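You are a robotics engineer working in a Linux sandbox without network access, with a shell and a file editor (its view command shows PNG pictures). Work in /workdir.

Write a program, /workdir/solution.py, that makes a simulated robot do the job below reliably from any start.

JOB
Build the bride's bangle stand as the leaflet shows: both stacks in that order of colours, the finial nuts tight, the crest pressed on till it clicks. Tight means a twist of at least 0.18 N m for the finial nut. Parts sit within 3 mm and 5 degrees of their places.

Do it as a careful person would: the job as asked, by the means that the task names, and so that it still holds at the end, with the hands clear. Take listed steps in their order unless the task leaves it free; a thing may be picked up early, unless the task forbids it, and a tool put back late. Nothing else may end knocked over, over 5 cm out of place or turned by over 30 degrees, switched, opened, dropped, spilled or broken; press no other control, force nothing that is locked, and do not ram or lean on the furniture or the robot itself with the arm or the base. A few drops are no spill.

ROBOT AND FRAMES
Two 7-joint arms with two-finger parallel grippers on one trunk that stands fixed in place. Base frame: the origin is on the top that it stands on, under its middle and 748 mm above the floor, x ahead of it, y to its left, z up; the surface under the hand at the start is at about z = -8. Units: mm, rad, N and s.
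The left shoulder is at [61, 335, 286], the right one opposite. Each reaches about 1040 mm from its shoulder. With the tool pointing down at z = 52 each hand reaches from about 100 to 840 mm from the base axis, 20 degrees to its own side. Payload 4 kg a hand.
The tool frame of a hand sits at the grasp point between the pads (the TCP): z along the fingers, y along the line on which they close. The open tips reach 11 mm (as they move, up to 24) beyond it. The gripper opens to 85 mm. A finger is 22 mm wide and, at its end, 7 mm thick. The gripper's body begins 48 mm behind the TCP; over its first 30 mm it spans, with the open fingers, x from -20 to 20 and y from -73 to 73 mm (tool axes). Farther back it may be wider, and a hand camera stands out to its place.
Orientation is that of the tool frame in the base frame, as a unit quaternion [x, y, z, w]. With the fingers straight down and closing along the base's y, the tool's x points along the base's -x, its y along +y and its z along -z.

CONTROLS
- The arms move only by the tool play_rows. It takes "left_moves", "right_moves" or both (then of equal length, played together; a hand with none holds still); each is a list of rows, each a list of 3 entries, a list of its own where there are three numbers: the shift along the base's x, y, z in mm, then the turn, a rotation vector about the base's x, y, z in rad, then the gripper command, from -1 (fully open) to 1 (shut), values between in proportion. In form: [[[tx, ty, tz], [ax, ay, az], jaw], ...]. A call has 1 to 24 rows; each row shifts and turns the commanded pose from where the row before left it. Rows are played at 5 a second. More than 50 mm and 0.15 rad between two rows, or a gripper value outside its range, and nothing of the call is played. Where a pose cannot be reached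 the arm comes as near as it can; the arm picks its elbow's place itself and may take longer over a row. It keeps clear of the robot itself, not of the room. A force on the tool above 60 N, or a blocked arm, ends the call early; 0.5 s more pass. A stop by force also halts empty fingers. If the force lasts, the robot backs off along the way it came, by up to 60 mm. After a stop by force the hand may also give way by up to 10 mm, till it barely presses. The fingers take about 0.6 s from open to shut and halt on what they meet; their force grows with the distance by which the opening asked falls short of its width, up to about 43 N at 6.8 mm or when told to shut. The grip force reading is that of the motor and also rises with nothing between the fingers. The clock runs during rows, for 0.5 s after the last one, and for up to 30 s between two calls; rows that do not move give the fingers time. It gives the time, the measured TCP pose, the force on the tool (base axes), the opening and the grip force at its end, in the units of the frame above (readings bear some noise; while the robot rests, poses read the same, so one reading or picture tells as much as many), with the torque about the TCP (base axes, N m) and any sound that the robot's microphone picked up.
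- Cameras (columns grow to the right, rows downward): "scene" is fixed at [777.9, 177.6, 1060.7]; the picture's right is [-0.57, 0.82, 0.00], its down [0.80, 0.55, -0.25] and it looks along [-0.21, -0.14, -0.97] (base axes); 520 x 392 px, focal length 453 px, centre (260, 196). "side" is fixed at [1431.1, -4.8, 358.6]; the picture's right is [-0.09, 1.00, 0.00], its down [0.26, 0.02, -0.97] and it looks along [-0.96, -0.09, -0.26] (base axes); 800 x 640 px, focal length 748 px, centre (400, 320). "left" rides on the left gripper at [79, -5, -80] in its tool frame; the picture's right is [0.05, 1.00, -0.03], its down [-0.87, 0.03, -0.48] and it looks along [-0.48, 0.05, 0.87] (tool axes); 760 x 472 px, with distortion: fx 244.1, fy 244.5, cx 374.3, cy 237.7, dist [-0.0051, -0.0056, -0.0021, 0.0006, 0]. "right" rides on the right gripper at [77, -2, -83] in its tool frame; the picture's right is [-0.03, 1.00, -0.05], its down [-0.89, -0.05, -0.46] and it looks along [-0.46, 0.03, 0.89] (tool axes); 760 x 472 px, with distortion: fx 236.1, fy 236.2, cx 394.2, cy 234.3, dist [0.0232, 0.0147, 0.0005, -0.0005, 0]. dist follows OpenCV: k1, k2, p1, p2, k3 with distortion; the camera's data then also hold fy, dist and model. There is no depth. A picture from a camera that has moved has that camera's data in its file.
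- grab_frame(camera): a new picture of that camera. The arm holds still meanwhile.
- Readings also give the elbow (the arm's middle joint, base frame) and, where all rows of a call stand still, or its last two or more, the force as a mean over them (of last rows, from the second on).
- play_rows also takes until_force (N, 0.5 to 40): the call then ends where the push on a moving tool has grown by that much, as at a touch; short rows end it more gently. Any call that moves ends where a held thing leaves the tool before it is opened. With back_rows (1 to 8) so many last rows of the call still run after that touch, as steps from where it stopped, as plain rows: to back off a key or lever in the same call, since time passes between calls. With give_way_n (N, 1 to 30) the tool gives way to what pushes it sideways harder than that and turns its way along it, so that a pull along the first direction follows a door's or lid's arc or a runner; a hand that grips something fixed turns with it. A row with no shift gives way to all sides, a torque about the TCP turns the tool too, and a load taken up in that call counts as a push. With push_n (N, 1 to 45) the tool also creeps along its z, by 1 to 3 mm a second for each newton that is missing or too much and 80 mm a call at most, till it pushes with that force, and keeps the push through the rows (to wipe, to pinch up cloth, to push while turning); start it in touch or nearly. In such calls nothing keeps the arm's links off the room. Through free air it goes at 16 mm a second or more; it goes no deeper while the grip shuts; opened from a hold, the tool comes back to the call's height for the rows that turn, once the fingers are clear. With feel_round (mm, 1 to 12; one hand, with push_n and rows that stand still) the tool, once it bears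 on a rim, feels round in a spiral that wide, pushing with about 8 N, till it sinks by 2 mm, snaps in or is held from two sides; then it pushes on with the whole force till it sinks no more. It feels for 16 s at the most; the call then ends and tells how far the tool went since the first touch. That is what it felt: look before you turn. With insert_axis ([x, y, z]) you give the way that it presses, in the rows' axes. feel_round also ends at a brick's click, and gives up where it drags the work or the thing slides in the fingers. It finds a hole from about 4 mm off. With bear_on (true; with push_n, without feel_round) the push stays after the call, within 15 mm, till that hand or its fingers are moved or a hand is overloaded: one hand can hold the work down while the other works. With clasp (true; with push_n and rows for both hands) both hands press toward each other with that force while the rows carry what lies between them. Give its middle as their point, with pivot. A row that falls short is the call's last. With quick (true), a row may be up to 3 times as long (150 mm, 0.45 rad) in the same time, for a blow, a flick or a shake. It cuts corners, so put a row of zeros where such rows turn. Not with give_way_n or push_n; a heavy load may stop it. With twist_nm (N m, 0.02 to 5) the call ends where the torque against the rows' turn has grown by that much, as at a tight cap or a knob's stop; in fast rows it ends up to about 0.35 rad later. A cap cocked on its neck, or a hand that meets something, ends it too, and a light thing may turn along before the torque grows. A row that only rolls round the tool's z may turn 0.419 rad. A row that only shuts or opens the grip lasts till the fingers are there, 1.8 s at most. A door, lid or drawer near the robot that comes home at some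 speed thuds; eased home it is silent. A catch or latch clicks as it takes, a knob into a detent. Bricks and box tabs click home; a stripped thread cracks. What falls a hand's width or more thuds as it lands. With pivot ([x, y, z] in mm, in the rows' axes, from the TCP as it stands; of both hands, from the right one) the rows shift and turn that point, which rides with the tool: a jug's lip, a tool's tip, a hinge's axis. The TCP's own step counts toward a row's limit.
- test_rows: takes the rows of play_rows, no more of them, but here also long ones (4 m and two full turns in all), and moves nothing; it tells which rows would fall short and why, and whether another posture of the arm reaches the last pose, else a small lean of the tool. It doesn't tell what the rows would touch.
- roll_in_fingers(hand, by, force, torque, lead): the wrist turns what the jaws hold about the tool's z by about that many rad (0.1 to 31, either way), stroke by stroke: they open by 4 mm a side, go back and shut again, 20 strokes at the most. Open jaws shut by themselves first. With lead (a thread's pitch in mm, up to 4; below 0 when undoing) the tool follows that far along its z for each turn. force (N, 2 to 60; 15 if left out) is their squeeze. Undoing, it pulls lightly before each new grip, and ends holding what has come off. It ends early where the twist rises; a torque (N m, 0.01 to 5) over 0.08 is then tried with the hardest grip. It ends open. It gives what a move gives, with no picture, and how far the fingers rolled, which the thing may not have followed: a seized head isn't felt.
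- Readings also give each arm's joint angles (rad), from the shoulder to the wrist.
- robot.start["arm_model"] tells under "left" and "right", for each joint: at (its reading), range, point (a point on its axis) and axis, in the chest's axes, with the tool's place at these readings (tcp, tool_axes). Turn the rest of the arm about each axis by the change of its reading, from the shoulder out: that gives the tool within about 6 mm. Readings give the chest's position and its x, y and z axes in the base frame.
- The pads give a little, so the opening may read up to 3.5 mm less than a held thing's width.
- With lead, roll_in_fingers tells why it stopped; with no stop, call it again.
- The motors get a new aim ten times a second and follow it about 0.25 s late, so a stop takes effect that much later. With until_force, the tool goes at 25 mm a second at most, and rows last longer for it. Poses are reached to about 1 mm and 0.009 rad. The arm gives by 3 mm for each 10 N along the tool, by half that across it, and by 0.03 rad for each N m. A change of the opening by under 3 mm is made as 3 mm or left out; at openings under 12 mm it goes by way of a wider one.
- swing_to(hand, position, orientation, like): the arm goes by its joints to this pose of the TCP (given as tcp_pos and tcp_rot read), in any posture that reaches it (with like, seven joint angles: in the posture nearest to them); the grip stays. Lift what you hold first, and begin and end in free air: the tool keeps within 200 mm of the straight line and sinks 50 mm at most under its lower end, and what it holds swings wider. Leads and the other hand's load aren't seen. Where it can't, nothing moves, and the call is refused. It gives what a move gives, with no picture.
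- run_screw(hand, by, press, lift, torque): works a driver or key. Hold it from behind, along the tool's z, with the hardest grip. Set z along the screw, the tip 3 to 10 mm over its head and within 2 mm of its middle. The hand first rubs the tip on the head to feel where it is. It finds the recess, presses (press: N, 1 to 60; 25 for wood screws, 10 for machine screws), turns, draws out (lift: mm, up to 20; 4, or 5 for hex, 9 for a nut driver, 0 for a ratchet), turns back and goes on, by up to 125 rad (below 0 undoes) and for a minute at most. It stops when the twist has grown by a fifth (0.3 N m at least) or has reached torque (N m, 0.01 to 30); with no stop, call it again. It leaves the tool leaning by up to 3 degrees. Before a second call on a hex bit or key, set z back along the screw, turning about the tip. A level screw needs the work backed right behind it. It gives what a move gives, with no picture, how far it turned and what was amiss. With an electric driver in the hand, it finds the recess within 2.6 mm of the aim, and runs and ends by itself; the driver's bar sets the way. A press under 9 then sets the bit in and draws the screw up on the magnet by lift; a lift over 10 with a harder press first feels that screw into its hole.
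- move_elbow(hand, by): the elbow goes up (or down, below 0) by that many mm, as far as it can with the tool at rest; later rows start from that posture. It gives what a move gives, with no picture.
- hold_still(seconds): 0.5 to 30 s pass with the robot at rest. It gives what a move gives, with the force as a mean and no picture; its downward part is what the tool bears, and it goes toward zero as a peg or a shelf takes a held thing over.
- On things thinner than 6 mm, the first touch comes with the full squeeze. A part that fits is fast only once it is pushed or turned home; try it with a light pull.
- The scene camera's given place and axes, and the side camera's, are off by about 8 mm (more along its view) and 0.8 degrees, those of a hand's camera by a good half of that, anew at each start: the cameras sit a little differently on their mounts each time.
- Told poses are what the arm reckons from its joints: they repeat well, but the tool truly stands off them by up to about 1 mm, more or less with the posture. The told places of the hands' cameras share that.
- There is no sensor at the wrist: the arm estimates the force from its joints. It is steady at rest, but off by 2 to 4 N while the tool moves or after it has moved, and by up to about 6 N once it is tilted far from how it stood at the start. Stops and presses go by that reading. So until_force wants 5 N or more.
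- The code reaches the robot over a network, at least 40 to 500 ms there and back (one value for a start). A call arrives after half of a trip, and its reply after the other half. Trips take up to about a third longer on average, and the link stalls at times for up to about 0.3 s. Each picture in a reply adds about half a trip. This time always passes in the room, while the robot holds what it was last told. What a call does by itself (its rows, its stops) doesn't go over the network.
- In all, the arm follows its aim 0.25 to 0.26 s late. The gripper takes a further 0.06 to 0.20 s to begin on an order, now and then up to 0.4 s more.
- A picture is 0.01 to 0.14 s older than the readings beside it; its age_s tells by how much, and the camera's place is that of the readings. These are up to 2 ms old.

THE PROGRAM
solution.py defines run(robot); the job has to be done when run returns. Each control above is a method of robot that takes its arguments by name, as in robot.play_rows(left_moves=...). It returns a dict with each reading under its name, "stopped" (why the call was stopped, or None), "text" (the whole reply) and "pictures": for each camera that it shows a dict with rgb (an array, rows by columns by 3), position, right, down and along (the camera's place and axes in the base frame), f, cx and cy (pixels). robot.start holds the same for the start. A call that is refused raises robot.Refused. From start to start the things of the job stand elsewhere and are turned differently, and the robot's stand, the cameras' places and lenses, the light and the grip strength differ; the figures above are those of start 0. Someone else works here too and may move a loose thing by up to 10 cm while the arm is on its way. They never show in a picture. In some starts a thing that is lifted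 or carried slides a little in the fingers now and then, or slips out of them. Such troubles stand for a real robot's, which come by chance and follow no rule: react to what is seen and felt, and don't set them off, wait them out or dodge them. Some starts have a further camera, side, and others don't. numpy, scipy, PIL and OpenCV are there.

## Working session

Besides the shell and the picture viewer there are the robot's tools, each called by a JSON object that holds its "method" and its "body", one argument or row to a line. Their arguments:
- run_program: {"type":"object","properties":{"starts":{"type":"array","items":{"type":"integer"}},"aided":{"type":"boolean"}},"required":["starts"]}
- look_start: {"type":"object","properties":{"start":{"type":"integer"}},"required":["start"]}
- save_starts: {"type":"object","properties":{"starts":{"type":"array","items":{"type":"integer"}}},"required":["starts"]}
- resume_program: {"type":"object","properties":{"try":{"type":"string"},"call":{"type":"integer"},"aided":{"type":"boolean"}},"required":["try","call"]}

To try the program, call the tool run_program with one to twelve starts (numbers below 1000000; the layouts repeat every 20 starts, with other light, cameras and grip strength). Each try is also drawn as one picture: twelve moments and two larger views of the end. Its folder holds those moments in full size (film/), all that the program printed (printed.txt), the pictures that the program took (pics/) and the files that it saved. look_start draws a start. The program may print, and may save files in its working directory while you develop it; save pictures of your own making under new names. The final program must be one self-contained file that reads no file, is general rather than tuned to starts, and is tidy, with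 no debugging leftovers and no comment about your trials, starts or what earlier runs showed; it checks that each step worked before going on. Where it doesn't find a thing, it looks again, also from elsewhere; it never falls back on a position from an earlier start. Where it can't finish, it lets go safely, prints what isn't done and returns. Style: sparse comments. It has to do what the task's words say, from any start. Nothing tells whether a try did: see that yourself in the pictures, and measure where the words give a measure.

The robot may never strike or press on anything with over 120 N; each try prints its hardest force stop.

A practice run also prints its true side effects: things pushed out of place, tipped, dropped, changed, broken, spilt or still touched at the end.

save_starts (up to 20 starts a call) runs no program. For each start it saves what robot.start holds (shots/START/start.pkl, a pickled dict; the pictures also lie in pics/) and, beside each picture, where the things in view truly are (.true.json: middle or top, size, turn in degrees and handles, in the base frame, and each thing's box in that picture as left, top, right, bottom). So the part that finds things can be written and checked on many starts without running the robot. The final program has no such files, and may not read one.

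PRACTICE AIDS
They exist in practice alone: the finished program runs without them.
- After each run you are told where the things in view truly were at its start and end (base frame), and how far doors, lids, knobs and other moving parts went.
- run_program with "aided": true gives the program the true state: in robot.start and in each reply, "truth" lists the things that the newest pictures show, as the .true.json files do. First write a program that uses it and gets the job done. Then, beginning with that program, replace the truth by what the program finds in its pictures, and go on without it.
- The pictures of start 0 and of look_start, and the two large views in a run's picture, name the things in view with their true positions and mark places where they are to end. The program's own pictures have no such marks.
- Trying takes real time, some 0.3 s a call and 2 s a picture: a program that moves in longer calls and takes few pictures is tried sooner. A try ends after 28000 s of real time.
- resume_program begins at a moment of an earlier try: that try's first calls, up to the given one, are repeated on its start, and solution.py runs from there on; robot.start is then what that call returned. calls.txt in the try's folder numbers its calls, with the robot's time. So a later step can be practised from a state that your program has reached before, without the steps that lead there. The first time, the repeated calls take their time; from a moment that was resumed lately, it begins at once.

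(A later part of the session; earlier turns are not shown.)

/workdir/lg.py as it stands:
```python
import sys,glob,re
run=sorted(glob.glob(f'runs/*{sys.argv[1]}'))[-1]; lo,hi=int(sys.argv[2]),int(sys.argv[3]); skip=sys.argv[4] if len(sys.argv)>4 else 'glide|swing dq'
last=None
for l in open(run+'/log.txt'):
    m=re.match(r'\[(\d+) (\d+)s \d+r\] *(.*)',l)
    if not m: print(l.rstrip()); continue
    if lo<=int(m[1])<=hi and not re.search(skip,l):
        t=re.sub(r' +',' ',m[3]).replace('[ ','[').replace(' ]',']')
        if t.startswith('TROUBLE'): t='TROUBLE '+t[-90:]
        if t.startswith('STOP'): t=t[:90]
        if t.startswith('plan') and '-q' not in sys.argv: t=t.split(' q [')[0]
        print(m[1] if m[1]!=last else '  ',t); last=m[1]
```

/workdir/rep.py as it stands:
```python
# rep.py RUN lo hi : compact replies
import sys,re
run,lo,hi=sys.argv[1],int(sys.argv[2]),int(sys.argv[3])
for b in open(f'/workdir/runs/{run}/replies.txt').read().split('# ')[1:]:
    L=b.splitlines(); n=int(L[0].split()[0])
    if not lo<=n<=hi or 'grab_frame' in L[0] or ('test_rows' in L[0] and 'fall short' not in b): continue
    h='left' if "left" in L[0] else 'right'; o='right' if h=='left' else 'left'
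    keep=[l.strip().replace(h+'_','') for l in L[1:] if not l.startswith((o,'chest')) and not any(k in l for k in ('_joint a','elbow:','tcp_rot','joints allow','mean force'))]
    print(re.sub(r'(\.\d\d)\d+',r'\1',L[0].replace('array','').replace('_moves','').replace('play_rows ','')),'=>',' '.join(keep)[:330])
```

View /workdir/runs/018_start34/film.png

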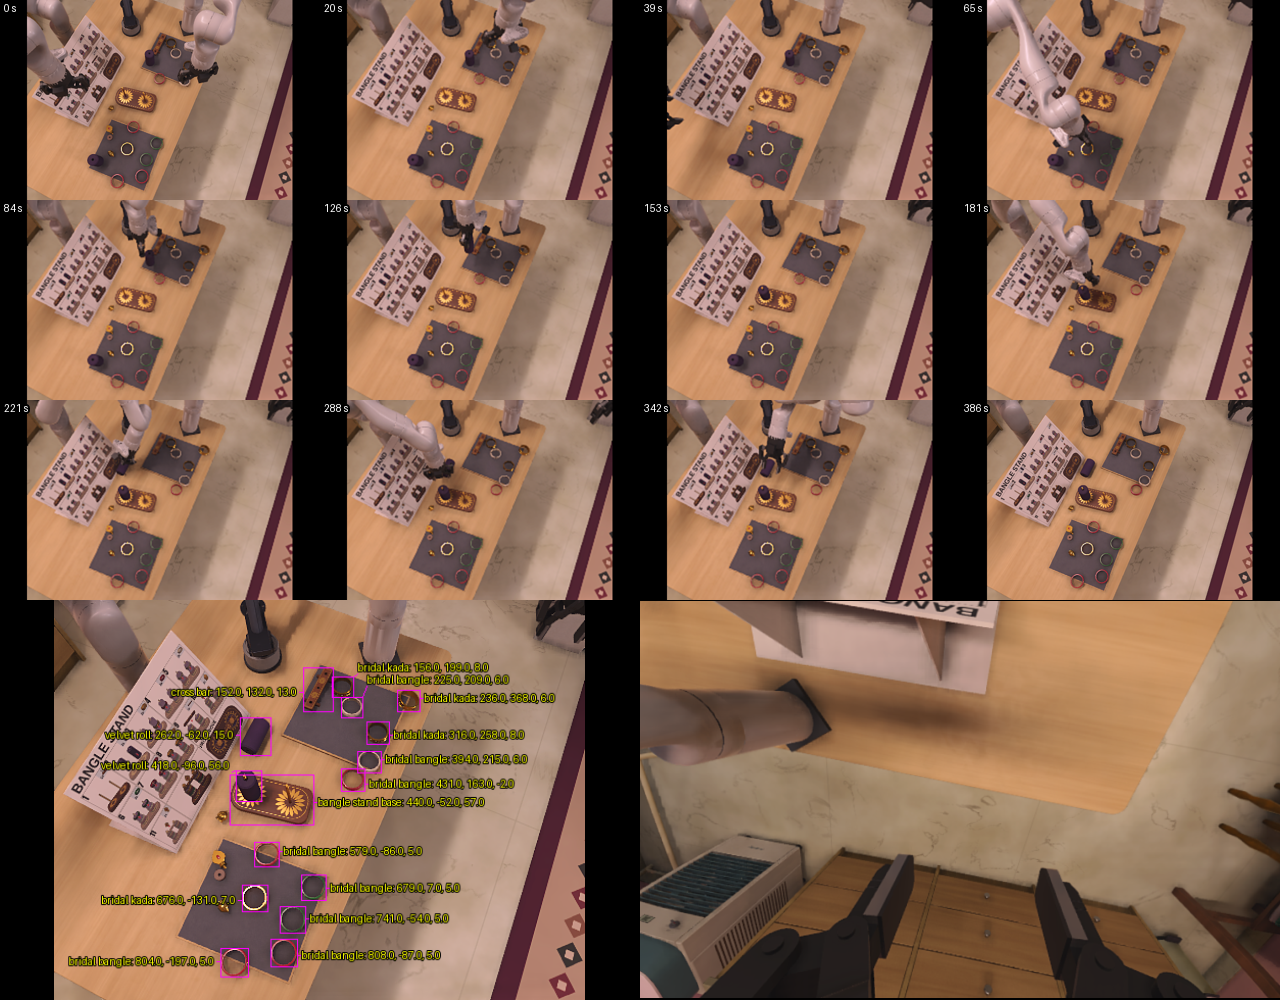

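View /workdir/v/a.png

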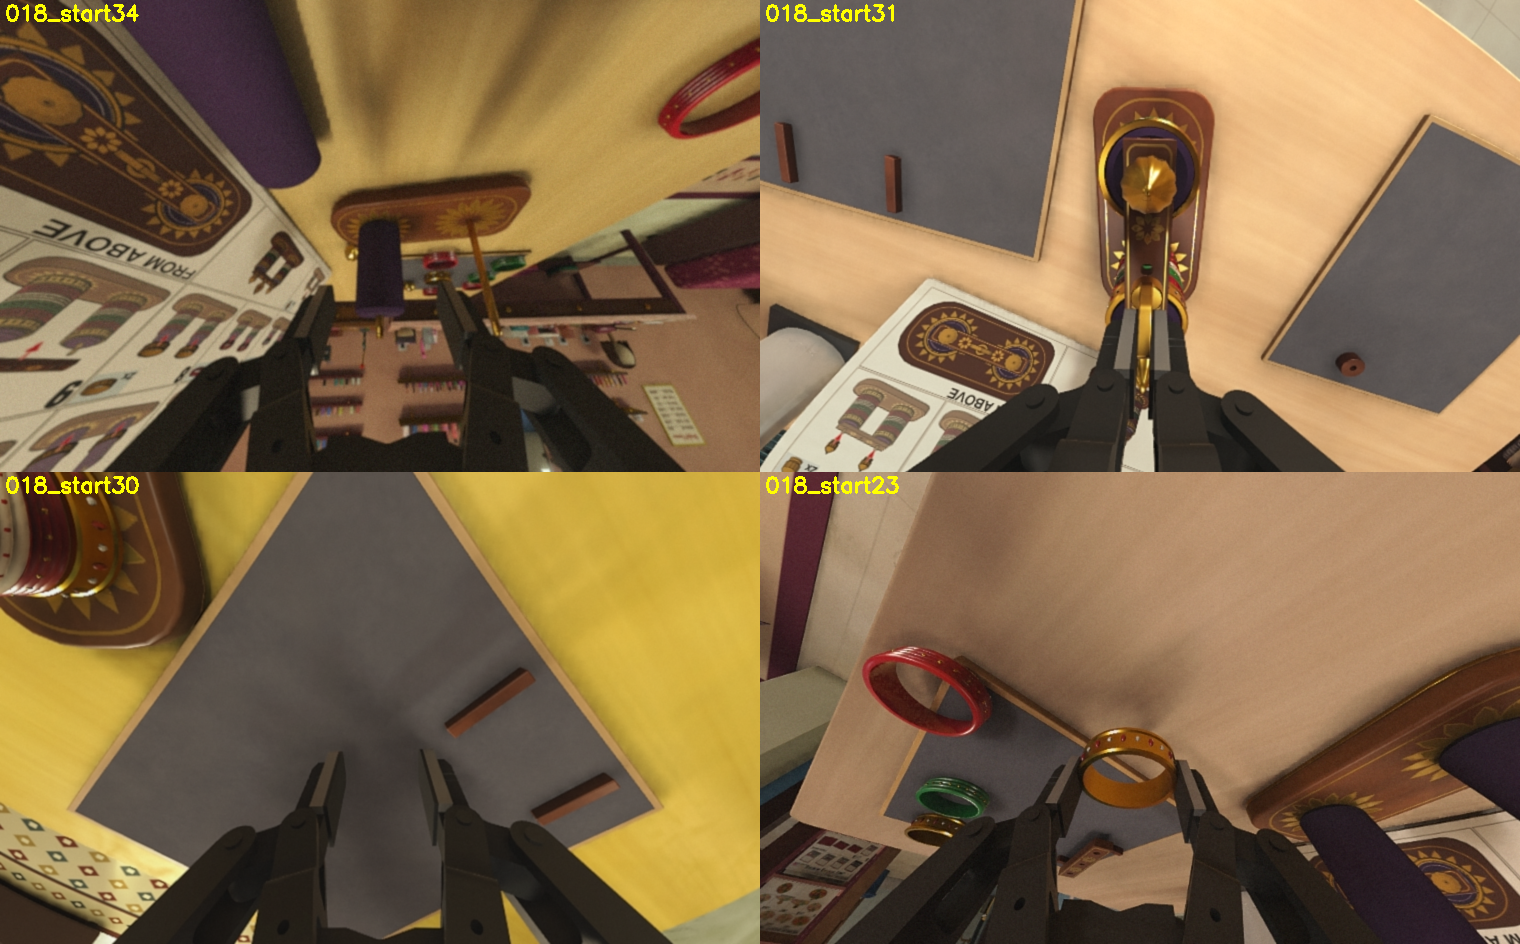

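```bash
cd /workdir && python3 lg.py 018_start31 1150 1310 'glide|swing dq|seen' | cut -c1-220 | tail -50; grep -a TROUBLE runs/018_start31/log.txt | tail -9 | head -3
```

```text
   REARRANGE crest
1206 plan crest right cost 3.57 slack 15.0 take [398.85 -270.47 25.68] [0.4 -0.91 0.08] 12.67 leave [537.33 -255.1 27.06] 23.0
1209 lower [0.05 0.37 -0.18] [0.6 -1. 0.] 51.3
1210 grip crest 35.74 35.1 31.4 [-0.95 0.67 0.62] [-2.3 -1.2 3.7]
1214 hold crest 0.56 [0.35 0.14 0.21] [0.05 -0.34 0.23] 0.56 [0.75 0.18 -0.27] [0.04 -0.18 0.21] 
1217 STOP play_rows stopped in row 10 (right hand): the force on the tool changed by as much as
   lower [0.07 -0.02 3.72] [0.3 -1.9 -0.2] 35.1
1224 plan crest right cost 6.33 slack 15.0 take [541.09 -240.14 27.09] [0.99 -0.03 -0.11] 48.62 leave [445.72 -241.54 46.95] 50.0
1229 lower [0.31 0.14 -0.79] [0.5 -1.2 0.8] 51.3
1230 grip crest 35.74 35.1 31.3 [0.61 0.44 -0.39] [3.4 -1.2 2.]
1235 hold crest 0.67 [0.22 0.3 0.03] [0.14 1.01 0.06] 0.67 [0.23 0.3 0.04] [0.13 1.03 0.06] 
1237 hold crest 0.62 [-0.16 -0.32 -0.1] [-0.13 -0.06 0.05] 0.62 [-0.18 -0.32 -0.09] [-0.13 -0.08 0.05] 
1240 lower [0.16 -0.63 2.09] [-1.9 -0.7 5.3] 35.1
1248 plan crest right cost 2.43 slack 15.0 take [431.58 -229.19 49.28] [0.72 -0.7 0.] 0.0 leave [455.64 70.7 158.29] 0.0
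1250 lower [-0.18 0.09 -0.38] [-0.6 0.1 -0.5] 20.0
1251 grip crest 5.26 6.1 34.6 [-0.18 0.09 0.02] [-0.5 0.2 -0.3]
1257 hold crest 0.15 [0.18 -0.06 0.1] [0.01 -0.46 -0.] 0.41 [6.29 0.41 7.43] [0.08 -0.51 0.07] SLID
1259 hold crest 0.36 [-0.04 -0.34 -0.05] [-0.13 0.21 -0.12] 0.44 [-1.23 -0.34 1.31] [-0.08 3.11 -0.09] SLID
   base 0.5 [-0.02 0.3 0.06] 0.2
1262 STOP play_rows stopped in row 5 (right hand): the force on the tool changed by as much as 
   lower [0.21 -0.35 17.28] [-0.6 -1.6 1.6] 6.1
1263 STOP play_rows stopped in row 3 (right hand): it sank and bears again, or is held from two
   FEEL ['the right tool went since the first touch: [3.3, 1.8, -6.5]']
1264 pull -0.8 -1.9
   NOT HOME
1269 hold crest 0.44 [-0.18 -0.09 0.14] [-0.01 -1.41 -0.02] 0.5 [-0.75 -0.24 0.03] [0.06 0.34 0.03] 
1272 hold crest 0.47 [0.4 -0.58 0.13] [0.01 0.58 0.] 0.48 [0.57 -0.61 0.14] [0.03 1.37 0.06] 
   base 0.49 [0.08 0.07 0.04] 0.01
1278 STOP play_rows stopped in row 5 (right hand): the force on the tool changed by as much as 
   lower [-0.35 -0.47 16.81] [-0.7 -3.2 -0.4] 6.1
1279 STOP play_rows stopped in row 3 (right hand): it sank and bears again, or is held from two
   FEEL ['the right tool went since the first touch: [3.4, 2.5, -6.7]']
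1280 pull -1.4 1.1
   NOT HOME
1285 hold crest 0.45 [-0.33 0.63 -0.02] [0.02 -0.83 0.07] 0.5 [-1.75 0.52 1.18] [0.1 1.72 0.12] 
1288 hold crest 0.47 [0.21 0.24 -0.06] [-0.07 1.27 -0.03] 0.46 [0.3 0.25 -0.04] [-0.01 2.01 -0.06] 
   base 0.5 [-0.1 0.01 0.08] 0.06
1294 STOP play_rows stopped in row 4 (right hand): the force on the tool changed by as much as 
   lower [0.02 0.64 16.38] [-1.2 -1.4 0.9] 6.1
1295 STOP play_rows stopped in row 3 (right hand): it sank and bears again, or is held from two
   FEEL ['the right tool went since the first touch: [3.2, 0.9, -6.6]']
1296 pull -0.7 0.5
   NOT HOME
1297 TROUBLE d]} does not go into its place") <run_path>.Trouble: the crest does not go into its place 
1298 TROUBLE  the {NAMES[thing.kind]} down") <run_path>.NoWay: there is no place to put the crest down 
1299 TROUBLE  the {NAMES[thing.kind]} down") <run_path>.NoWay: there is no place to put the crest down 
1300 TROUBLE  the {NAMES[thing.kind]} down") <run_path>.NoWay: there is no place to put the crest down 
1303 STOP play_rows stopped in row 3 (right hand): the force on the tool changed by as much as 
   lower [-0.2 0.6 183.66] [1.2 -2.4 2.] 6.1
1308 END 1 321.36 390860
[877 1493s 1949r]    TROUBLE  move = self.fetch(kind, seat)   File "solution.py", line 2609, in fetch     elif (move := self.take(move)).seat is seat:                   ~~~~~~~~~^^^^^^   File "solution.py", line 2354, in take     raise Trouble(f"there is no room to grasp the {NAMES[thing.kind]}") <run_path>.Trouble: there is no room to grasp the finial nut 
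[1072 2034s 3789r]    TROUBLE      reply = self.play(steps)   File "solution.py", line 1664, in play     reply = self.cell.call("play_rows", **self.rows(steps[first:first + 24]), **options)   File "solution.py", line 1916, in call     raise Slipped(f"the {NAMES[lost.kind]} slipped out of the fingers") <run_path>.Slipped: the crest slipped out of the fingers 
[1102 2090s 3848r]    TROUBLE ^^^^^^^^^^^^^^^^^^^^^^^^^^^^^   File "solution.py", line 1664, in play     reply = self.cell.call("play_rows", **self.rows(steps[first:first + 24]), **options)   File "solution.py", line 1916, in call     raise Slipped(f"the {NAMES[lost.kind]} slipped out of the fingers") <run_path>.Slipped: the crest slipped out of the fingers 
```

```bash
cd /workdir && python3 lg.py 018_start30 1000 1490 'glide|swing dq|seen|hold' | cut -c1-200 | tail -90
```

```text
1063 STOP play_rows stopped in row 10 (left hand): the force on the tool changed by as much as 
   lower [-0.55 0.07 4.55] [0. -0.6 1.6] 24.1
1070 plan nut left cost 1.32 slack 15.0 take [512.01 245.94 33.57] [-0. -1. -0.] 0.0 leave [431.21 47.88 152.05] 0.0
1074 lower [-0.11 -0.14 -0.57] [-1.5 -0.3 0.] 39.1
1075 grip nut 24.54 24.4 29.6 [0.09 -0.04 -0.07] [-1.5 -0.6 -0.2]
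1079 DROP nut [468.5, 139.5, 170.6]
   SLIPPED [468.33 139.37 158.58]
1082 sits 0.15 [-0.95 0.03 0.44] 0.38
1085 sits 0.19 [-0.74 0.51 1.04] 0.37
1088 sits 0.16 [-0.07 -0.21 0.43] 0.16
   TROUBLE lipped out of the fingers") <run_path>.Slipped: the finial nut slipped out of the fingers 
1100 sought nut [468.33 139.37 5.25] found
   REARRANGE nut
1111 plan nut left cost 1.79 slack 15.0 take [449.99 262.02 30.06] [-0.84 -0.55 0.] 4.21 leave [571.96 259.65 28.85] 0.0
1114 lower [0.91 -0.22 0.64] [0.2 -0.5 0.2] 39.1
1115 grip nut 24.54 23.5 25.9 [1.01 -0.12 0.84] [0.3 -0.5 0.1]
1122 STOP play_rows stopped in row 10 (left hand): the force on the tool changed by as much as 
   lower [0.04 0.54 4.57] [-1. 0. -0.1] 23.5
1130 plan nut left cost 4.71 slack 15.0 take [571.73 273.5 28.04] [-1. 0.01 0.] 55.78 leave [522.45 248.7 32.68] 30.0
1132 lower [-0.13 -0.4 -0.44] [-2.2 -2.9 -1.5] 40.0
1133 grip nut 24.54 23.5 29.2 [-0.03 -0.4 -0.44] [-2.2 -2.6 -1.5]
1143 STOP play_rows stopped in row 9 (left hand): the force on the tool changed by as much as w
   lower [-0.1 0.53 5.22] [-1.3 -0.1 2.8] 23.5
1151 plan nut left cost 1.32 slack 15.0 take [512.88 246.69 33.4] [0.17 -0.98 0.] 0.0 leave [431.21 47.88 152.05] 0.0
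1153 lower [-0.68 -0.09 -0.5] [-0.1 0.1 -0.5] 39.1
1154 grip nut 24.54 24.4 28.9 [0.12 0.11 0.1] [0.1 0.2 -0.3]
1162 base 0.5 [-4.18 1.72 -0.] 0.2
1167 STOP play_rows stopped in row 7 (left hand): the force on the tool changed by as much as w
   lower [0.2 0.89 3.55] [-1. 0.2 0.7] 24.1
1171 sits 0.48 [-0.49 0.07 -0.12] 0.99
   == checkpoint 16
   == finial nut 2
   REARRANGE nut
1186 plan nut left cost 3.77 slack 15.0 take [298.03 -275.77 21.82] [-0.48 -0.88 -0.] 0.7 leave [571.96 259.65 28.85] 0.0
1190 lower [-0.13 -0.03 -0.62] [-0.7 0.8 -1.3] 39.1
1191 grip nut 24.54 23.5 26.3 [-0.03 -0.13 0.18] [-1.1 0.8 -0.9]
1197 STOP play_rows stopped in row 10 (left hand): the force on the tool changed by as much as 
   lower [0.02 0.09 4.28] [-1.3 1. 0.] 23.5
1204 plan nut left cost 5.02 slack 15.0 take [571.66 273.64 26.8] [-1. -0.04 -0.] 59.34 leave [521.36 251.32 32.68] 30.0
1206 lower [-0.16 -0.14 0.5] [-1.8 -1.2 0.1] 40.0
1207 grip nut 24.54 24.1 28.8 [-0.26 -0.14 0.3] [-1.5 -1.4 0.4]
1213 STOP play_rows stopped in row 9 (left hand): the force on the tool changed by as much as w
   lower [0.09 -0.27 4.34] [0.5 -0.1 -0.3] 24.1
1221 plan nut left cost 1.29 slack 15.0 take [512.99 245.53 33.43] [0.17 -0.98 0.] 0.0 leave [500.24 118.81 152.05] 0.0
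1224 lower [0.31 -0.83 -0.33] [0.7 -0.3 0.7] 39.1
1225 grip nut 24.54 24.4 29.7 [0.31 -0.83 -0.33] [0.8 -0.2 0.9]
1233 base 0.5 [-0.08 0.36 0.03] 0.06
1235 DROP nut [500.0, 119.3, 163.8]
1236 STOP play_rows stopped in row 3 (left hand): the force on the tool changed by as much as w
   lower [-0.04 0.33 14.93] [-0.1 0.3 0.3] 24.4
1237 FEEL ['the left tool went since the first touch: [-3.5, 4.6, -0.8]']
1242 DROP nut [497.6, 123.9, 170.2]
   SLIPPED [497.74 123.96 158.32]
1243 STOP play_rows stopped in row 2 (left hand): the held thing left the tool; the commanded p
   TROUBLE w 2 (left hand): the held thing left the tool; the commanded pose is now the measured one 
1255 sought nut [497.74 123.96 5.25] not found
   wide search nut
1282 wide search nut
1332 REARRANGE nut
1342 DRAG nut [542.08 169.8 3.79] [28.47 63.95 0.] 22.0
1348 lower [0.22 0.32 1.34] [-0.4 0.2 -1.3] 0.0
1349 dragged [-0.9 -0.8 -1.]
1361 sought nut [570.55 233.75 5.25] found
   REARRANGE nut
1369 DRAG nut [542.95 168.72 3.88] [28.47 63.95 0.] 22.0
1373 lower [-0.25 -0.9 -1.25] [-0.9 -0.6 -2.5] 0.0
1374 dragged [-1.7 -0.1 -2.4]
1386 sought nut [571.43 232.67 5.25] found
   REARRANGE nut
1402 plan nut left cost 9.1 slack 15.0 take [543.86 171.69 38.91] [1. -0.02 -0.] 17.15 leave [571.96 253.4 36.89] 30.0
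1405 lower [-0.16 0.11 0.69] [-1. -0.1 -1.6] 39.7
1406 grip nut 24.54 16.5 0.1 [-0.26 0.31 0.59] [-1.6 -0.1 -2.4]
1407 TROUBLE the {NAMES[thing.kind]}") <run_path>.Trouble: the fingers did not close on the finial nut 
1408 REARRANGE nut
1417 TROUBLE NAMES[kind]} is not where it was") <run_path>.Trouble: the finial nut is not where it was 
1428 sought nut [541.69 167.78 5.25] found
   REARRANGE nut
1437 TROUBLE NAMES[kind]} is not where it was") <run_path>.Trouble: the finial nut is not where it was 
1438 REARRANGE nut
1451 plan nut left cost 3.48 slack 15.0 take [446.56 184.65 37.05] [0.68 0.74 -0.] 11.15 leave [571.96 253.4 31.11] 30.0
1454 lower [-0.36 -0.25 0.05] [-0.1 -1.5 -2.2] 39.7
1455 grip nut 24.54 16.5 0.1 [-0.36 -0.15 -0.05] [-0.2 -1.4 -2.3]
1456 TROUBLE the {NAMES[thing.kind]}") <run_path>.Trouble: the fingers did not close on the finial nut 
1457 REARRANGE nut
1465 TROUBLE NAMES[kind]} is not where it was") <run_path>.Trouble: the finial nut is not where it was 
1466 REARRANGE nut
1475 TROUBLE NAMES[kind]} is not where it was") <run_path>.Trouble: the finial nut is not where it was 
1476 REARRANGE nut
1483 TROUBLE NAMES[kind]} is not where it was") <run_path>.Trouble: the finial nut is not where it was 
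1486 END 2 377.97 354956
```

```bash
cd /workdir && cat ov.py; python3 ov.py 018_start31 crest 1255 1272 110 500; python3 lg.py 018_start30 0 1000 'glide|swing dq|seen|hold' | grep -E "base|DROP|==" | cut -c1-120 | awk '/base/{ if ($0 ~ /\[-?[0-9]\.[0-9]* +-?[0-9]\.[0-9]* /) next } {print}' | grep -v checkpoint
```

```text
# ov.py RUN kind lo hi [half] : overlays of things of that kind (as logged with the NEXT view) 
from dev import *
run,kind,lo,hi=sys.argv[1],sys.argv[2],int(sys.argv[3]),int(sys.argv[4]); half=float(sys.argv[5]) if len(sys.argv)>5 else 50; size=int(sys.argv[6]) if len(sys.argv)>6 else 400
V=load_views(run,lo,hi); ims=[];lab=[]
for n,v in V.items():
    r=v.rec; kit=make_kit(r['size']); th=[Thing(k,kit[k],T) for k,T in r['things'] if k in kit]
    held=[Thing(r['load'],kit[r['load']],r['T']@r['hold'])] if r['load'] else []
    c=[t for t in held+th if kind in(t.kind,family(t.kind))]
    if not c: continue
    t=min(c,key=lambda t:norm(t.middle-apply(r['T'],60*EZ)))
    near=[t]+[o for o in held+th if o is not t and norm(o.middle-t.middle)<half+o.reach]
    ims.append(overlay(v,near,t.middle,half,size)); lab.append(n)
mont(ims,min(len(ims),max(1,1300//size)),'v/a.png',labels=lab); print(r['size'])
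1.0512406430460524
0 == finding the parts
   == velvet roll 1
106 DROP roll [351.9, -110.2, 216.2]
156 base 0.33 [95.8 129.45 -0.] 57.26
159 DROP roll [528.6, 145.4, 233.5]
185 base 0.49 [-104.57 -73.29 0.02] 39.61
   == velvet roll 2
256 DROP roll [507.4, 126.4, 232.7]
324 DROP roll [508.0, 125.4, 185.3]
   == bangle 1 of stack 1
340 DROP gold [460.6, 147.2, 175.1]
   == bangle 1 of stack 2
   == bangle 2 of stack 1
   == bangle 2 of stack 2
452 DROP red [497.1, 104.4, 178.9]
   == bangle 3 of stack 1
   == bangle 3 of stack 2
552 DROP white [630.7, -126.8, 59.9]
   == bangle 4 of stack 1
   == bangle 4 of stack 2
   == bangle 5 of stack 1
651 DROP red [472.5, -12.6, 167.3]
   == bangle 5 of stack 2
   == bangle 6 of stack 1
739 DROP gold [484.7, -13.2, 172.9]
   == bangle 6 of stack 2
804 DROP gold [514.2, 106.8, 178.7]
   == cross bar
876 DROP bar [467.5, 82.5, 181.9]
923 DROP bar [401.7, 263.3, 49.9]
   == finial nut 1
```

View /workdir/v/a.png

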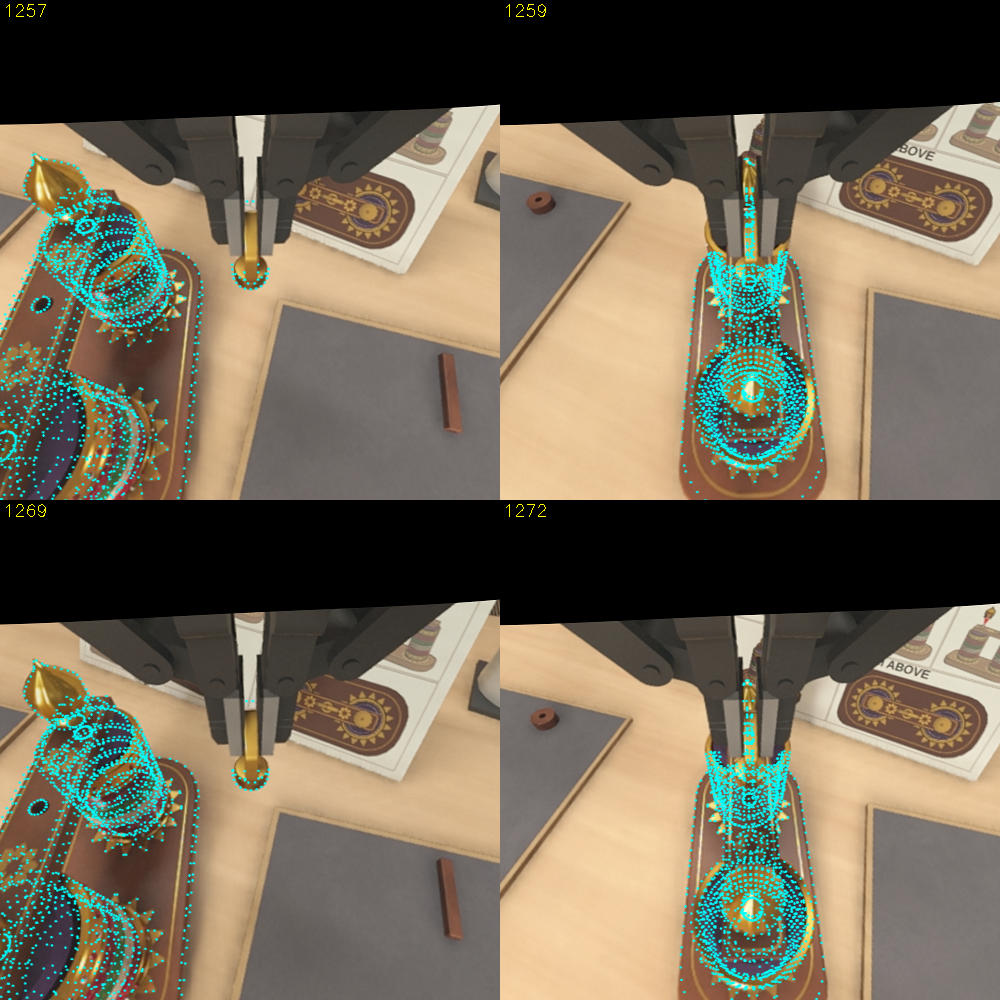

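```bash
cd /workdir && python3 lg.py 018_start31 1040 1252 'glide|swing dq' | grep -E "crest|holder|DROP" | cut -c1-200 | grep -vE "q 0\.[0-2]" | tail -42; python3 rep.py 018_start31 1250 1254 | cut -c1-400; grep -n "PIN_LENGTH\|LEAF_\|COLLAR\|HOLDER_H" src/d_zparts.py | head
```

```text
   seen crest [392.34 -277.76 2.77] [0.71 0.69 0.16] q 0.39 foot -0.97 [0.18 0.23 5.22] 0.76 4
   seen crest [395.57 -268.56 -0.17] [0.19 -0.97 -0.14] q 0.31 foot 1.48 [0.2 0.21 5.07] 0.62 4
   seen crest [402.64 -270.82 6.29] [-0.86 -0.4 -0.31] q 0.66 foot 5.73 [0.36 0.61 4.71] 0.91 4
   seen crest [390.38 -274.18 1.93] [0.96 0.13 0.25] q 0.41 foot -3.81 [0.19 0.23 5.2] 0.77 4
   seen crest [398.11 -279.72 5.18] [-0.21 0.95 -0.22] q 0.34 foot 6.51 [0.19 0.22 5.13] 0.73 4
   sought crest [430.82 -227.33 2.84] found
   REARRANGE crest
1201 seen holder [431.27 -227.86 10.59] [0. 0. 1.] q 0.61 foot 12.81 [0.37 0.11 4.45] 0.83 3
   seen crest [402.69 -270.57 7.18] [-0.86 -0.41 -0.3] q 0.7 foot 6.82 [0.33 0.62 4.8] 0.88 3
   seen crest [402.69 -270.57 7.19] [-0.86 -0.41 -0.3] q 0.7 foot 6.83 [0.33 0.62 4.8] 0.88 3
   seen crest [402.69 -270.54 7.11] [-0.86 -0.41 -0.29] q 0.7 foot 6.92 [0.33 0.62 4.81] 0.87 3
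   seen crest [399.51 -279.88 1.17] [-0.41 0.9 0.16] q 0.3 foot -3.06 [0.19 0.24 5.04] 0.72 3
   seen crest [389.03 -273.68 5.38] [0.98 0.09 0.17] q 0.33 foot 1.07 [0.18 0.21 5.32] 0.76 3
   seen crest [402.69 -270.54 7.11] [-0.86 -0.41 -0.29] q 0.7 foot 6.92 [0.33 0.62 4.81] 0.87 3
   seen crest [398.93 -281.15 -1.46] [-0.39 0.91 0.15] q 0.3 foot -5.51 [0.2 0.22 5.05] 0.67 3
   seen crest [389.03 -273.68 5.38] [0.98 0.09 0.17] q 0.33 foot 1.07 [0.18 0.21 5.32] 0.76 3
1206 seen holder [431.78 -227.6 10.54] [0. 0. 1.] q 0.51 foot 12.76 [0.37 0.08 4.16] 0.71 2
   seen crest [402.47 -270.53 6.92] [-0.86 -0.4 -0.31] q 0.62 foot 6.2 [0.4 0.62 4.44] 0.91 2
   seen crest [402.48 -270.53 6.93] [-0.86 -0.4 -0.31] q 0.62 foot 6.2 [0.4 0.62 4.44] 0.91 2
   seen crest [402.47 -270.53 6.92] [-0.86 -0.4 -0.31] q 0.62 foot 6.19 [0.4 0.62 4.44] 0.91 2
   seen crest [402.47 -270.53 6.92] [-0.86 -0.4 -0.31] q 0.62 foot 6.19 [0.4 0.62 4.44] 0.91 2
   seen crest [391.56 -277.78 2.74] [0.69 0.71 0.15] q 0.34 foot -0.91 [0.18 0.22 5.27] 0.86 2
   plan crest right cost 3.57 slack 15.0 take [398.85 -270.47 25.68] [0.4 -0.91 0.08] 12.67 leave [537.33 -255.1 27.06] 23.0
1210 grip crest 35.74 35.1 31.4 [-0.95 0.67 0.62] [-2.3 -1.2 3.7]
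1214 hold crest 0.56 [0.35 0.14 0.21] [0.05 -0.34 0.23] 0.56 [0.75 0.18 -0.27] [0.04 -0.18 0.21] 
1224 seen crest [538.64 -253.81 9.4] [0. 0.99 -0.12] q 0.66 foot 10.22 [0.4 0.58 4.43] 0.88 2
   seen crest [538.74 -253.73 9.27] [0.02 0.99 -0.14] q 0.66 foot 10.36 [0.4 0.55 4.43] 0.88 2
   seen crest [536.17 -243.78 5.86] [0.44 -0.88 0.17] q 0.31 foot 1.58 [0.02 -0.08 4.38] 0.24 2
   seen crest [539.55 -253.93 9.24] [-0.07 0.99 -0.12] q 0.57 foot 9.92 [0.39 0.6 4.48] 0.81 2
   seen crest [542.43 -252.94 8.93] [-0.39 0.91 -0.1] q 0.31 foot 9.23 [0.19 0.03 4.48] 0.41 2
   seen crest [539.33 -254.7 8.75] [-0.06 0.99 -0.11] q 0.63 foot 9.32 [0.4 0.59 4.44] 0.84 2
   seen crest [538.64 -253.87 9.17] [0.05 0.99 -0.15] q 0.64 foot 10.38 [0.39 0.56 4.43] 0.81 2
   plan crest right cost 6.33 slack 15.0 take [541.09 -240.14 27.09] [0.99 -0.03 -0.11] 48.62 leave [445.72 -241.54 46.95] 50.0
1230 grip crest 35.74 35.1 31.3 [0.61 0.44 -0.39] [3.4 -1.2 2.]
1235 hold crest 0.67 [0.22 0.3 0.03] [0.14 1.01 0.06] 0.67 [0.23 0.3 0.04] [0.13 1.03 0.06] 
1237 hold crest 0.62 [-0.16 -0.32 -0.1] [-0.13 -0.06 0.05] 0.62 [-0.18 -0.32 -0.09] [-0.13 -0.08 0.05] 
   seen holder [432.46 -228.93 9.77] [0. 0. 1.] q 0.62 foot 11.99 [0.4 0.12 4.3] 0.86 2
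1248 seen holder [432.09 -228.1 6.7] [0. 0. 1.] q 0.6 foot 8.92 [0.33 0.04 4.02] 0.69 2
   seen crest [431.58 -229.19 34.53] [-0. 0. 1.] q 0.68 foot 12.3 [0.31 0.53 4.38] 0.94 2
   seen crest [431.58 -229.19 34.53] [-0. 0. 1.] q 0.68 foot 12.3 [0.31 0.53 4.38] 0.94 2
   plan crest right cost 2.43 slack 15.0 take [431.58 -229.19 49.28] [0.72 -0.7 0.] 0.0 leave [455.64 70.7 158.29] 0.0
1251 grip crest 5.26 6.1 34.6 [-0.18 0.09 0.02] [-0.5 0.2 -0.3]
1250 {'right': (12, ([  0.18,   0.21, -46.52]), np.float64(0.52)), 'until_force': 7.0}  => t: 2361.3 tcp_pos: [431.4, -229.1, 48.9] wrist_force: [-0.6, 0.1, -0.5] ft_torque: [0.01, -0.07, 0.16] width: 20.0 grip_force: 0.0
1251 {'right': (1, ([0., 0., 0.]), 1.0)}  => t: 2362.6 tcp_pos: [431.4, -229.1, 49.3] wrist_force: [-0.5, 0.2, -0.3] ft_torque: [-0.01, -0.09, 0.17] width: 6.1 grip_force: 34.6
1252 {'right': (5, ([ 0.,  0., 30.]), 1.0)}  => t: 2364.6 tcp_pos: [432.3, -229.2, 79.4] wrist_force: [-1.4, -2.3, 1.6] ft_torque: [0.41, -0.25, 0.13] width: 6.1 grip_force: 34.5
1254 {'right': (10, ([ 23.34, 299.79, 116.75]), 1.0)}  => t: 2368.7 tcp_pos: [455.2, 69.4, 196.8] wrist_force: [-0.2, -1.9, -0.8] ft_torque: [0.26, -0.14, 0.0] width: 6.1 grip_force: 34.4
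14:PIN_LENGTH, COLLAR_RADIUS, COLLAR_HEIGHT, CREST_HEIGHT = 8.4, 8.3, 8.4, 47.5
15:LEAF_HALF, LEAF_WIDEST = np.array([17.0, 2.5]), 22.5
16:HOLDER_HEIGHT = 9.4
61:    leaf = np.array([(6.5, COLLAR_HEIGHT), (LEAF_HALF[0], LEAF_WIDEST), (12.1, 36.3), (0, CREST_HEIGHT)])
64:    kit["crest"] = Body(lathe([(0, -PIN_LENGTH), (1.6, -PIN_LENGTH), (2.9, 1.6 - PIN_LENGTH), (2.9, 0), (COLLAR_RADIUS, 0),
65:                               (COLLAR_RADIUS, COLLAR_HEIGHT), (0, COLLAR_HEIGHT)], 20),
66:                        Prism(s * np.vstack([leaf, leaf[-2::-1] * [-1, 1]]), -LEAF_HALF[1] * s, LEAF_HALF[1] * s, turn(EX, 90)),
68:    kit["holder"] = Body(lathe([(3.4, 0), (12.3, 0), (12.3, HOLDER_HEIGHT), (3.4, HOLDER_HEIGHT)], 24))
```

```bash
cd /workdir && grep -h "SLID" runs/01[3-8]*/log.txt | sed 's/  */ /g' | awk '{print}' | cut -c1-200 | sed 's/\[[0-9]* [0-9]*s [0-9]*r\]//' | awk '{print}' | head -70
```

```text
 hold bar 0.41 [0.16 0.01 0.12] [-0. -1.33 0.31] 0.62 [-0.19 -0.98 -0.61] [-0.05 -8.15 -0.07] SLID
 hold nut 0.38 [-0.38 0.72 -0.36] [ 0.03 0.53 -0. ] 0.55 [-0.7 -0.29 -2.81] [ 0.26 -2.54 0.01] SLID
 hold gold 0.38 [-0.43 0.12 0.04] [ 0.15 -2.19 -0.05] 0.61 [-2.95 -1.5 0.16] [ 0.06 -0.63 -0.01] SLID
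 hold red 0.21 [-0.22 0.82 -0.12] [-0.07 -0.1 -0.02] 0.59 [-3.5 0.24 -4.6 ] [-0. -1.4 0.01] SLID
 hold red 0.14 [-0.28 0.39 -0.17] [ 0.02 1.47 -0.01] 0.73 [-0.13 0.27 -6.75] [ 0.17 0.3 -0. ] SLID
 hold gold 0.17 [-0.11 0.29 -0.04] [0.03 0.7 0. ] 0.64 [0.39 0.77 5.03] [-0.12 -0.24 0. ] SLID
 hold red 0.12 [-0.17 0.33 -0.12] [-0.01 0.39 -0. ] 0.68 [-2.39 -0.11 -4.55] [-0.15 0.16 0. ] SLID
 hold nut 0.49 [0.54 0.72 0.42] [ 0.01 -0.77 -0. ] 0.59 [4.05 0.65 2.07] [ -0. -18.33 -0. ] SLID
 hold nut 0.39 [ 0.05 -0.57 0.06] [ 0.01 0.28 -0. ] 0.47 [-3.98 -0.25 -0.57] [-0.05 16.65 -0.01] SLID
 hold nut 0.45 [-0.63 1.74 -0.33] [0.02 0.72 0.04] 0.61 [-3.47 0.66 3.68] [ 0. -2.41 -0. ] SLID
 hold bar 0.51 [ 0.43 -1.04 0.28] [0.01 1.32 0.36] 0.64 [ 1.19 -1.71 0.86] [ 0.02 0.27 -0.16] SLID
 hold nut 0.43 [-0. 0.32 -0.14] [-0.1 -1.38 -0. ] 0.52 [2.36 0.09 2.9 ] [ -0.08 -19. -0.01] SLID
 hold bar 0.46 [0.61 0.05 0.3 ] [-0.01 1.93 0.12] 0.55 [ 0.43 -0.23 2.43] [ 0. -0.22 -0.13] SLID
 hold crest 0.22 [-0.1 0.17 -0.07] [-0.01 -0.61 0. ] 0.3 [-0.96 0.74 -0.04] [-0. 1.99 0. ] SLID
 hold crest 0.17 [-0.03 0.01 -0.01] [-0. 0.25 0. ] 0.45 [ 0.3 0.23 -1.68] [-0.05 6.21 -0.03] SLID
 hold nut 0.35 [-0.02 0.14 0.04] [-0.07 0.05 -0. ] 0.44 [-1.58 0.74 0.55] [ 0.07 2.66 -0. ] SLID
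 hold roll 0.32 [-0.32 -0.34 -0.11] [-0.04 -0.61 -0.01] 0.63 [-1.08 -0.48 3.34] [-0.04 -1.58 -0. ] SLID
 hold roll 0.5 [-1. 0.22 -0.37] [ 0.09 -1.32 0. ] 0.63 [-1.63 0.1 -1.7 ] [-0.13 0.25 -0. ] SLID
 hold roll 0.38 [0.63 0.18 0.15] [ 0.04 1.51 -0.01] 0.63 [0.49 0.18 2.48] [ 0.03 0.63 -0. ] SLID
 hold nut 0.28 [-0.82 0.21 -0.63] [0.03 0.62 0. ] 0.48 [ 1.8 0.5 -3.73] [ -0. -19.41 0. ] SLID
 hold nut 0.3 [ 0.47 -0.92 0.5 ] [-0.02 -0.81 -0.01] 0.4 [-0.68 -1.18 2.2 ] [-0. -6.95 0. ] SLID
 hold nut 0.36 [0.45 0.37 0.3 ] [ 0. -0.6 0.01] 0.58 [-0.65 0.31 3.51] [ 0. -0.83 0.01] SLID
 hold nut 0.43 [-0.79 0.18 -0.59] [ 0.01 -0.58 0.04] 0.55 [ 0.24 0.03 -4.9 ] [-0.01 9.08 -0.03] SLID
 hold white 0.35 [0.28 0.37 0.17] [-0.01 0.07 -0. ] 0.59 [0.31 0.36 1.42] [ -0.2 -11.27 -0.03] SLID
 hold nut 0.27 [ 0.62 -0.14 0.4 ] [ 0.05 -0.04 0. ] 0.38 [0.8 0.12 7.55] [ 0.02 1.75 -0. ] SLID
 hold gold 0.14 [0.27 0.21 0.15] [-0.01 -0.16 0. ] 0.48 [-5.86 0.2 2.54] [ 0.03 -19. -0. ] SLID
 hold gold 0.34 [ 0.13 0.71 -0.06] [-0.02 -0.43 -0.01] 0.51 [ 1.53 0.17 -0.15] [-0.07 -8.78 -0.02] SLID
 hold gold 0.45 [-0.07 -0.27 0.05] [ 0.02 -0.15 0.01] 0.64 [ 8.38 -0.68 -4.14] [ 0.05 -6.22 0.01] SLID
 hold crest 0.2 [0.2 0.05 0.16] [-0. 0.74 0. ] 0.29 [-0.26 0.25 0.06] [-0.02 5.05 0. ] SLID
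 hold bar 0.02 [0.03 0.31 0.02] [-0. 0.12 -0.01] 0.11 [-1.6 1.43 -5.49] [ 0.2 -24.84 -0.12] SLID
 hold nut 0.45 [-0.79 -0.36 -0.84] [-0.01 0.52 0.02] 0.56 [-1.02 -0.32 -1.2 ] [ 0.01 0.76 -0.06] SLID
 hold nut 0.35 [0.08 0.17 0.05] [-0.05 -0.16 -0. ] 0.51 [-3.22 -0.39 -0.69] [ 0.07 -0.74 0. ] SLID
 hold gold 0.59 [-0.15 -0.38 -0.02] [-0.03 -0.26 0.06] 0.67 [-2.63 0.42 3.16] [-0.1 0.04 0.15] SLID
 hold roll 0.57 [ 0.47 -0.18 0.54] [ 0.02 -0.08 -0.04] 0.69 [ 1.53 -0.22 0.26] [-0.02 -1.33 0.02] SLID
 hold nut 0.14 [-0.15 -0.6 -0.12] [-0.02 0.22 0. ] 0.29 [-3.3 1.4 0.03] [ 0.03 -0.2 -0.02] SLID
 hold gold 0.46 [ 0.02 -0.04 -0.07] [ 0.02 0.48 -0.02] 0.66 [-7.81 -0. -4.22] [ 0.13 -21.11 -0.09] SLID
 hold red 0.48 [-0.6 -1.36 -0.47] [-0.05 -0.16 -0. ] 0.56 [-2.24 0.78 -0.35] [-0.07 -6.19 -0. ] SLID
 hold crest 0.15 [ 0.19 -0.01 0.14] [ 0. 0.49 -0. ] 0.23 [ 0.29 0.05 -0.29] [-0. 3.1 0. ] SLID
 hold roll 0.24 [ 0.08 -0.52 0.16] [ 0.18 -0.15 0.46] 0.58 [1.85 0.81 4.16] [-0.03 1.9 -0.07] SLID
 hold crest 0.15 [ 0.18 -0.06 0.1 ] [ 0.01 -0.46 -0. ] 0.41 [6.29 0.41 7.43] [ 0.08 -0.51 0.07] SLID
 hold crest 0.36 [-0.04 -0.34 -0.05] [-0.13 0.21 -0.12] 0.44 [-1.23 -0.34 1.31] [-0.08 3.11 -0.09] SLID
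 hold red 0.47 [-0.14 -0.22 -0.01] [-0.19 0.33 0.2 ] 0.56 [-4.14 -0.13 5.87] [-0.16 1.03 0.17] SLID
 hold red 0.33 [ 0.01 -0.03 0. ] [-0.06 -0.08 0.07] 0.69 [ 1.32 0.21 -2.04] [ 0.19 -10.64 -0.19] SLID
 hold red 0.12 [-0.14 0.07 -0.04] [ 0.02 1.38 -0.02] 0.59 [ 2.9 0.12 -4.36] [ 0.26 -19.07 -0.12] SLID
 hold nut 0.42 [ 0.11 -0.25 0.14] [-0. -0.22 -0.01] 0.56 [-0.72 -0.09 1.94] [-0. -0.08 -0. ] SLID
 hold nut 0.3 [ 0.33 -0.54 0.22] [-0.06 -0.4 -0. ] 0.56 [-1.92 -0.59 -2.9 ] [ 0.05 1.78 -0. ] SLID
 hold nut 0.26 [0.26 1.25 0.23] [-0.06 0.47 0.01] 0.42 [0.52 1.13 6.3 ] [ 0.02 -1.36 0. ] SLID
 hold roll 0.58 [-0.06 -0.47 0.12] [-0.2 -0.21 -0.05] 0.65 [ 1.46 -0.44 -1.32] [-0.14 -1.43 -0.05] SLID
 hold gold 0.58 [-0.45 1.09 -0.02] [-0.03 3.34 -0.03] 0.65 [-2.78 0.9 2.1 ] [-0.17 0.92 -0.05] SLID
```

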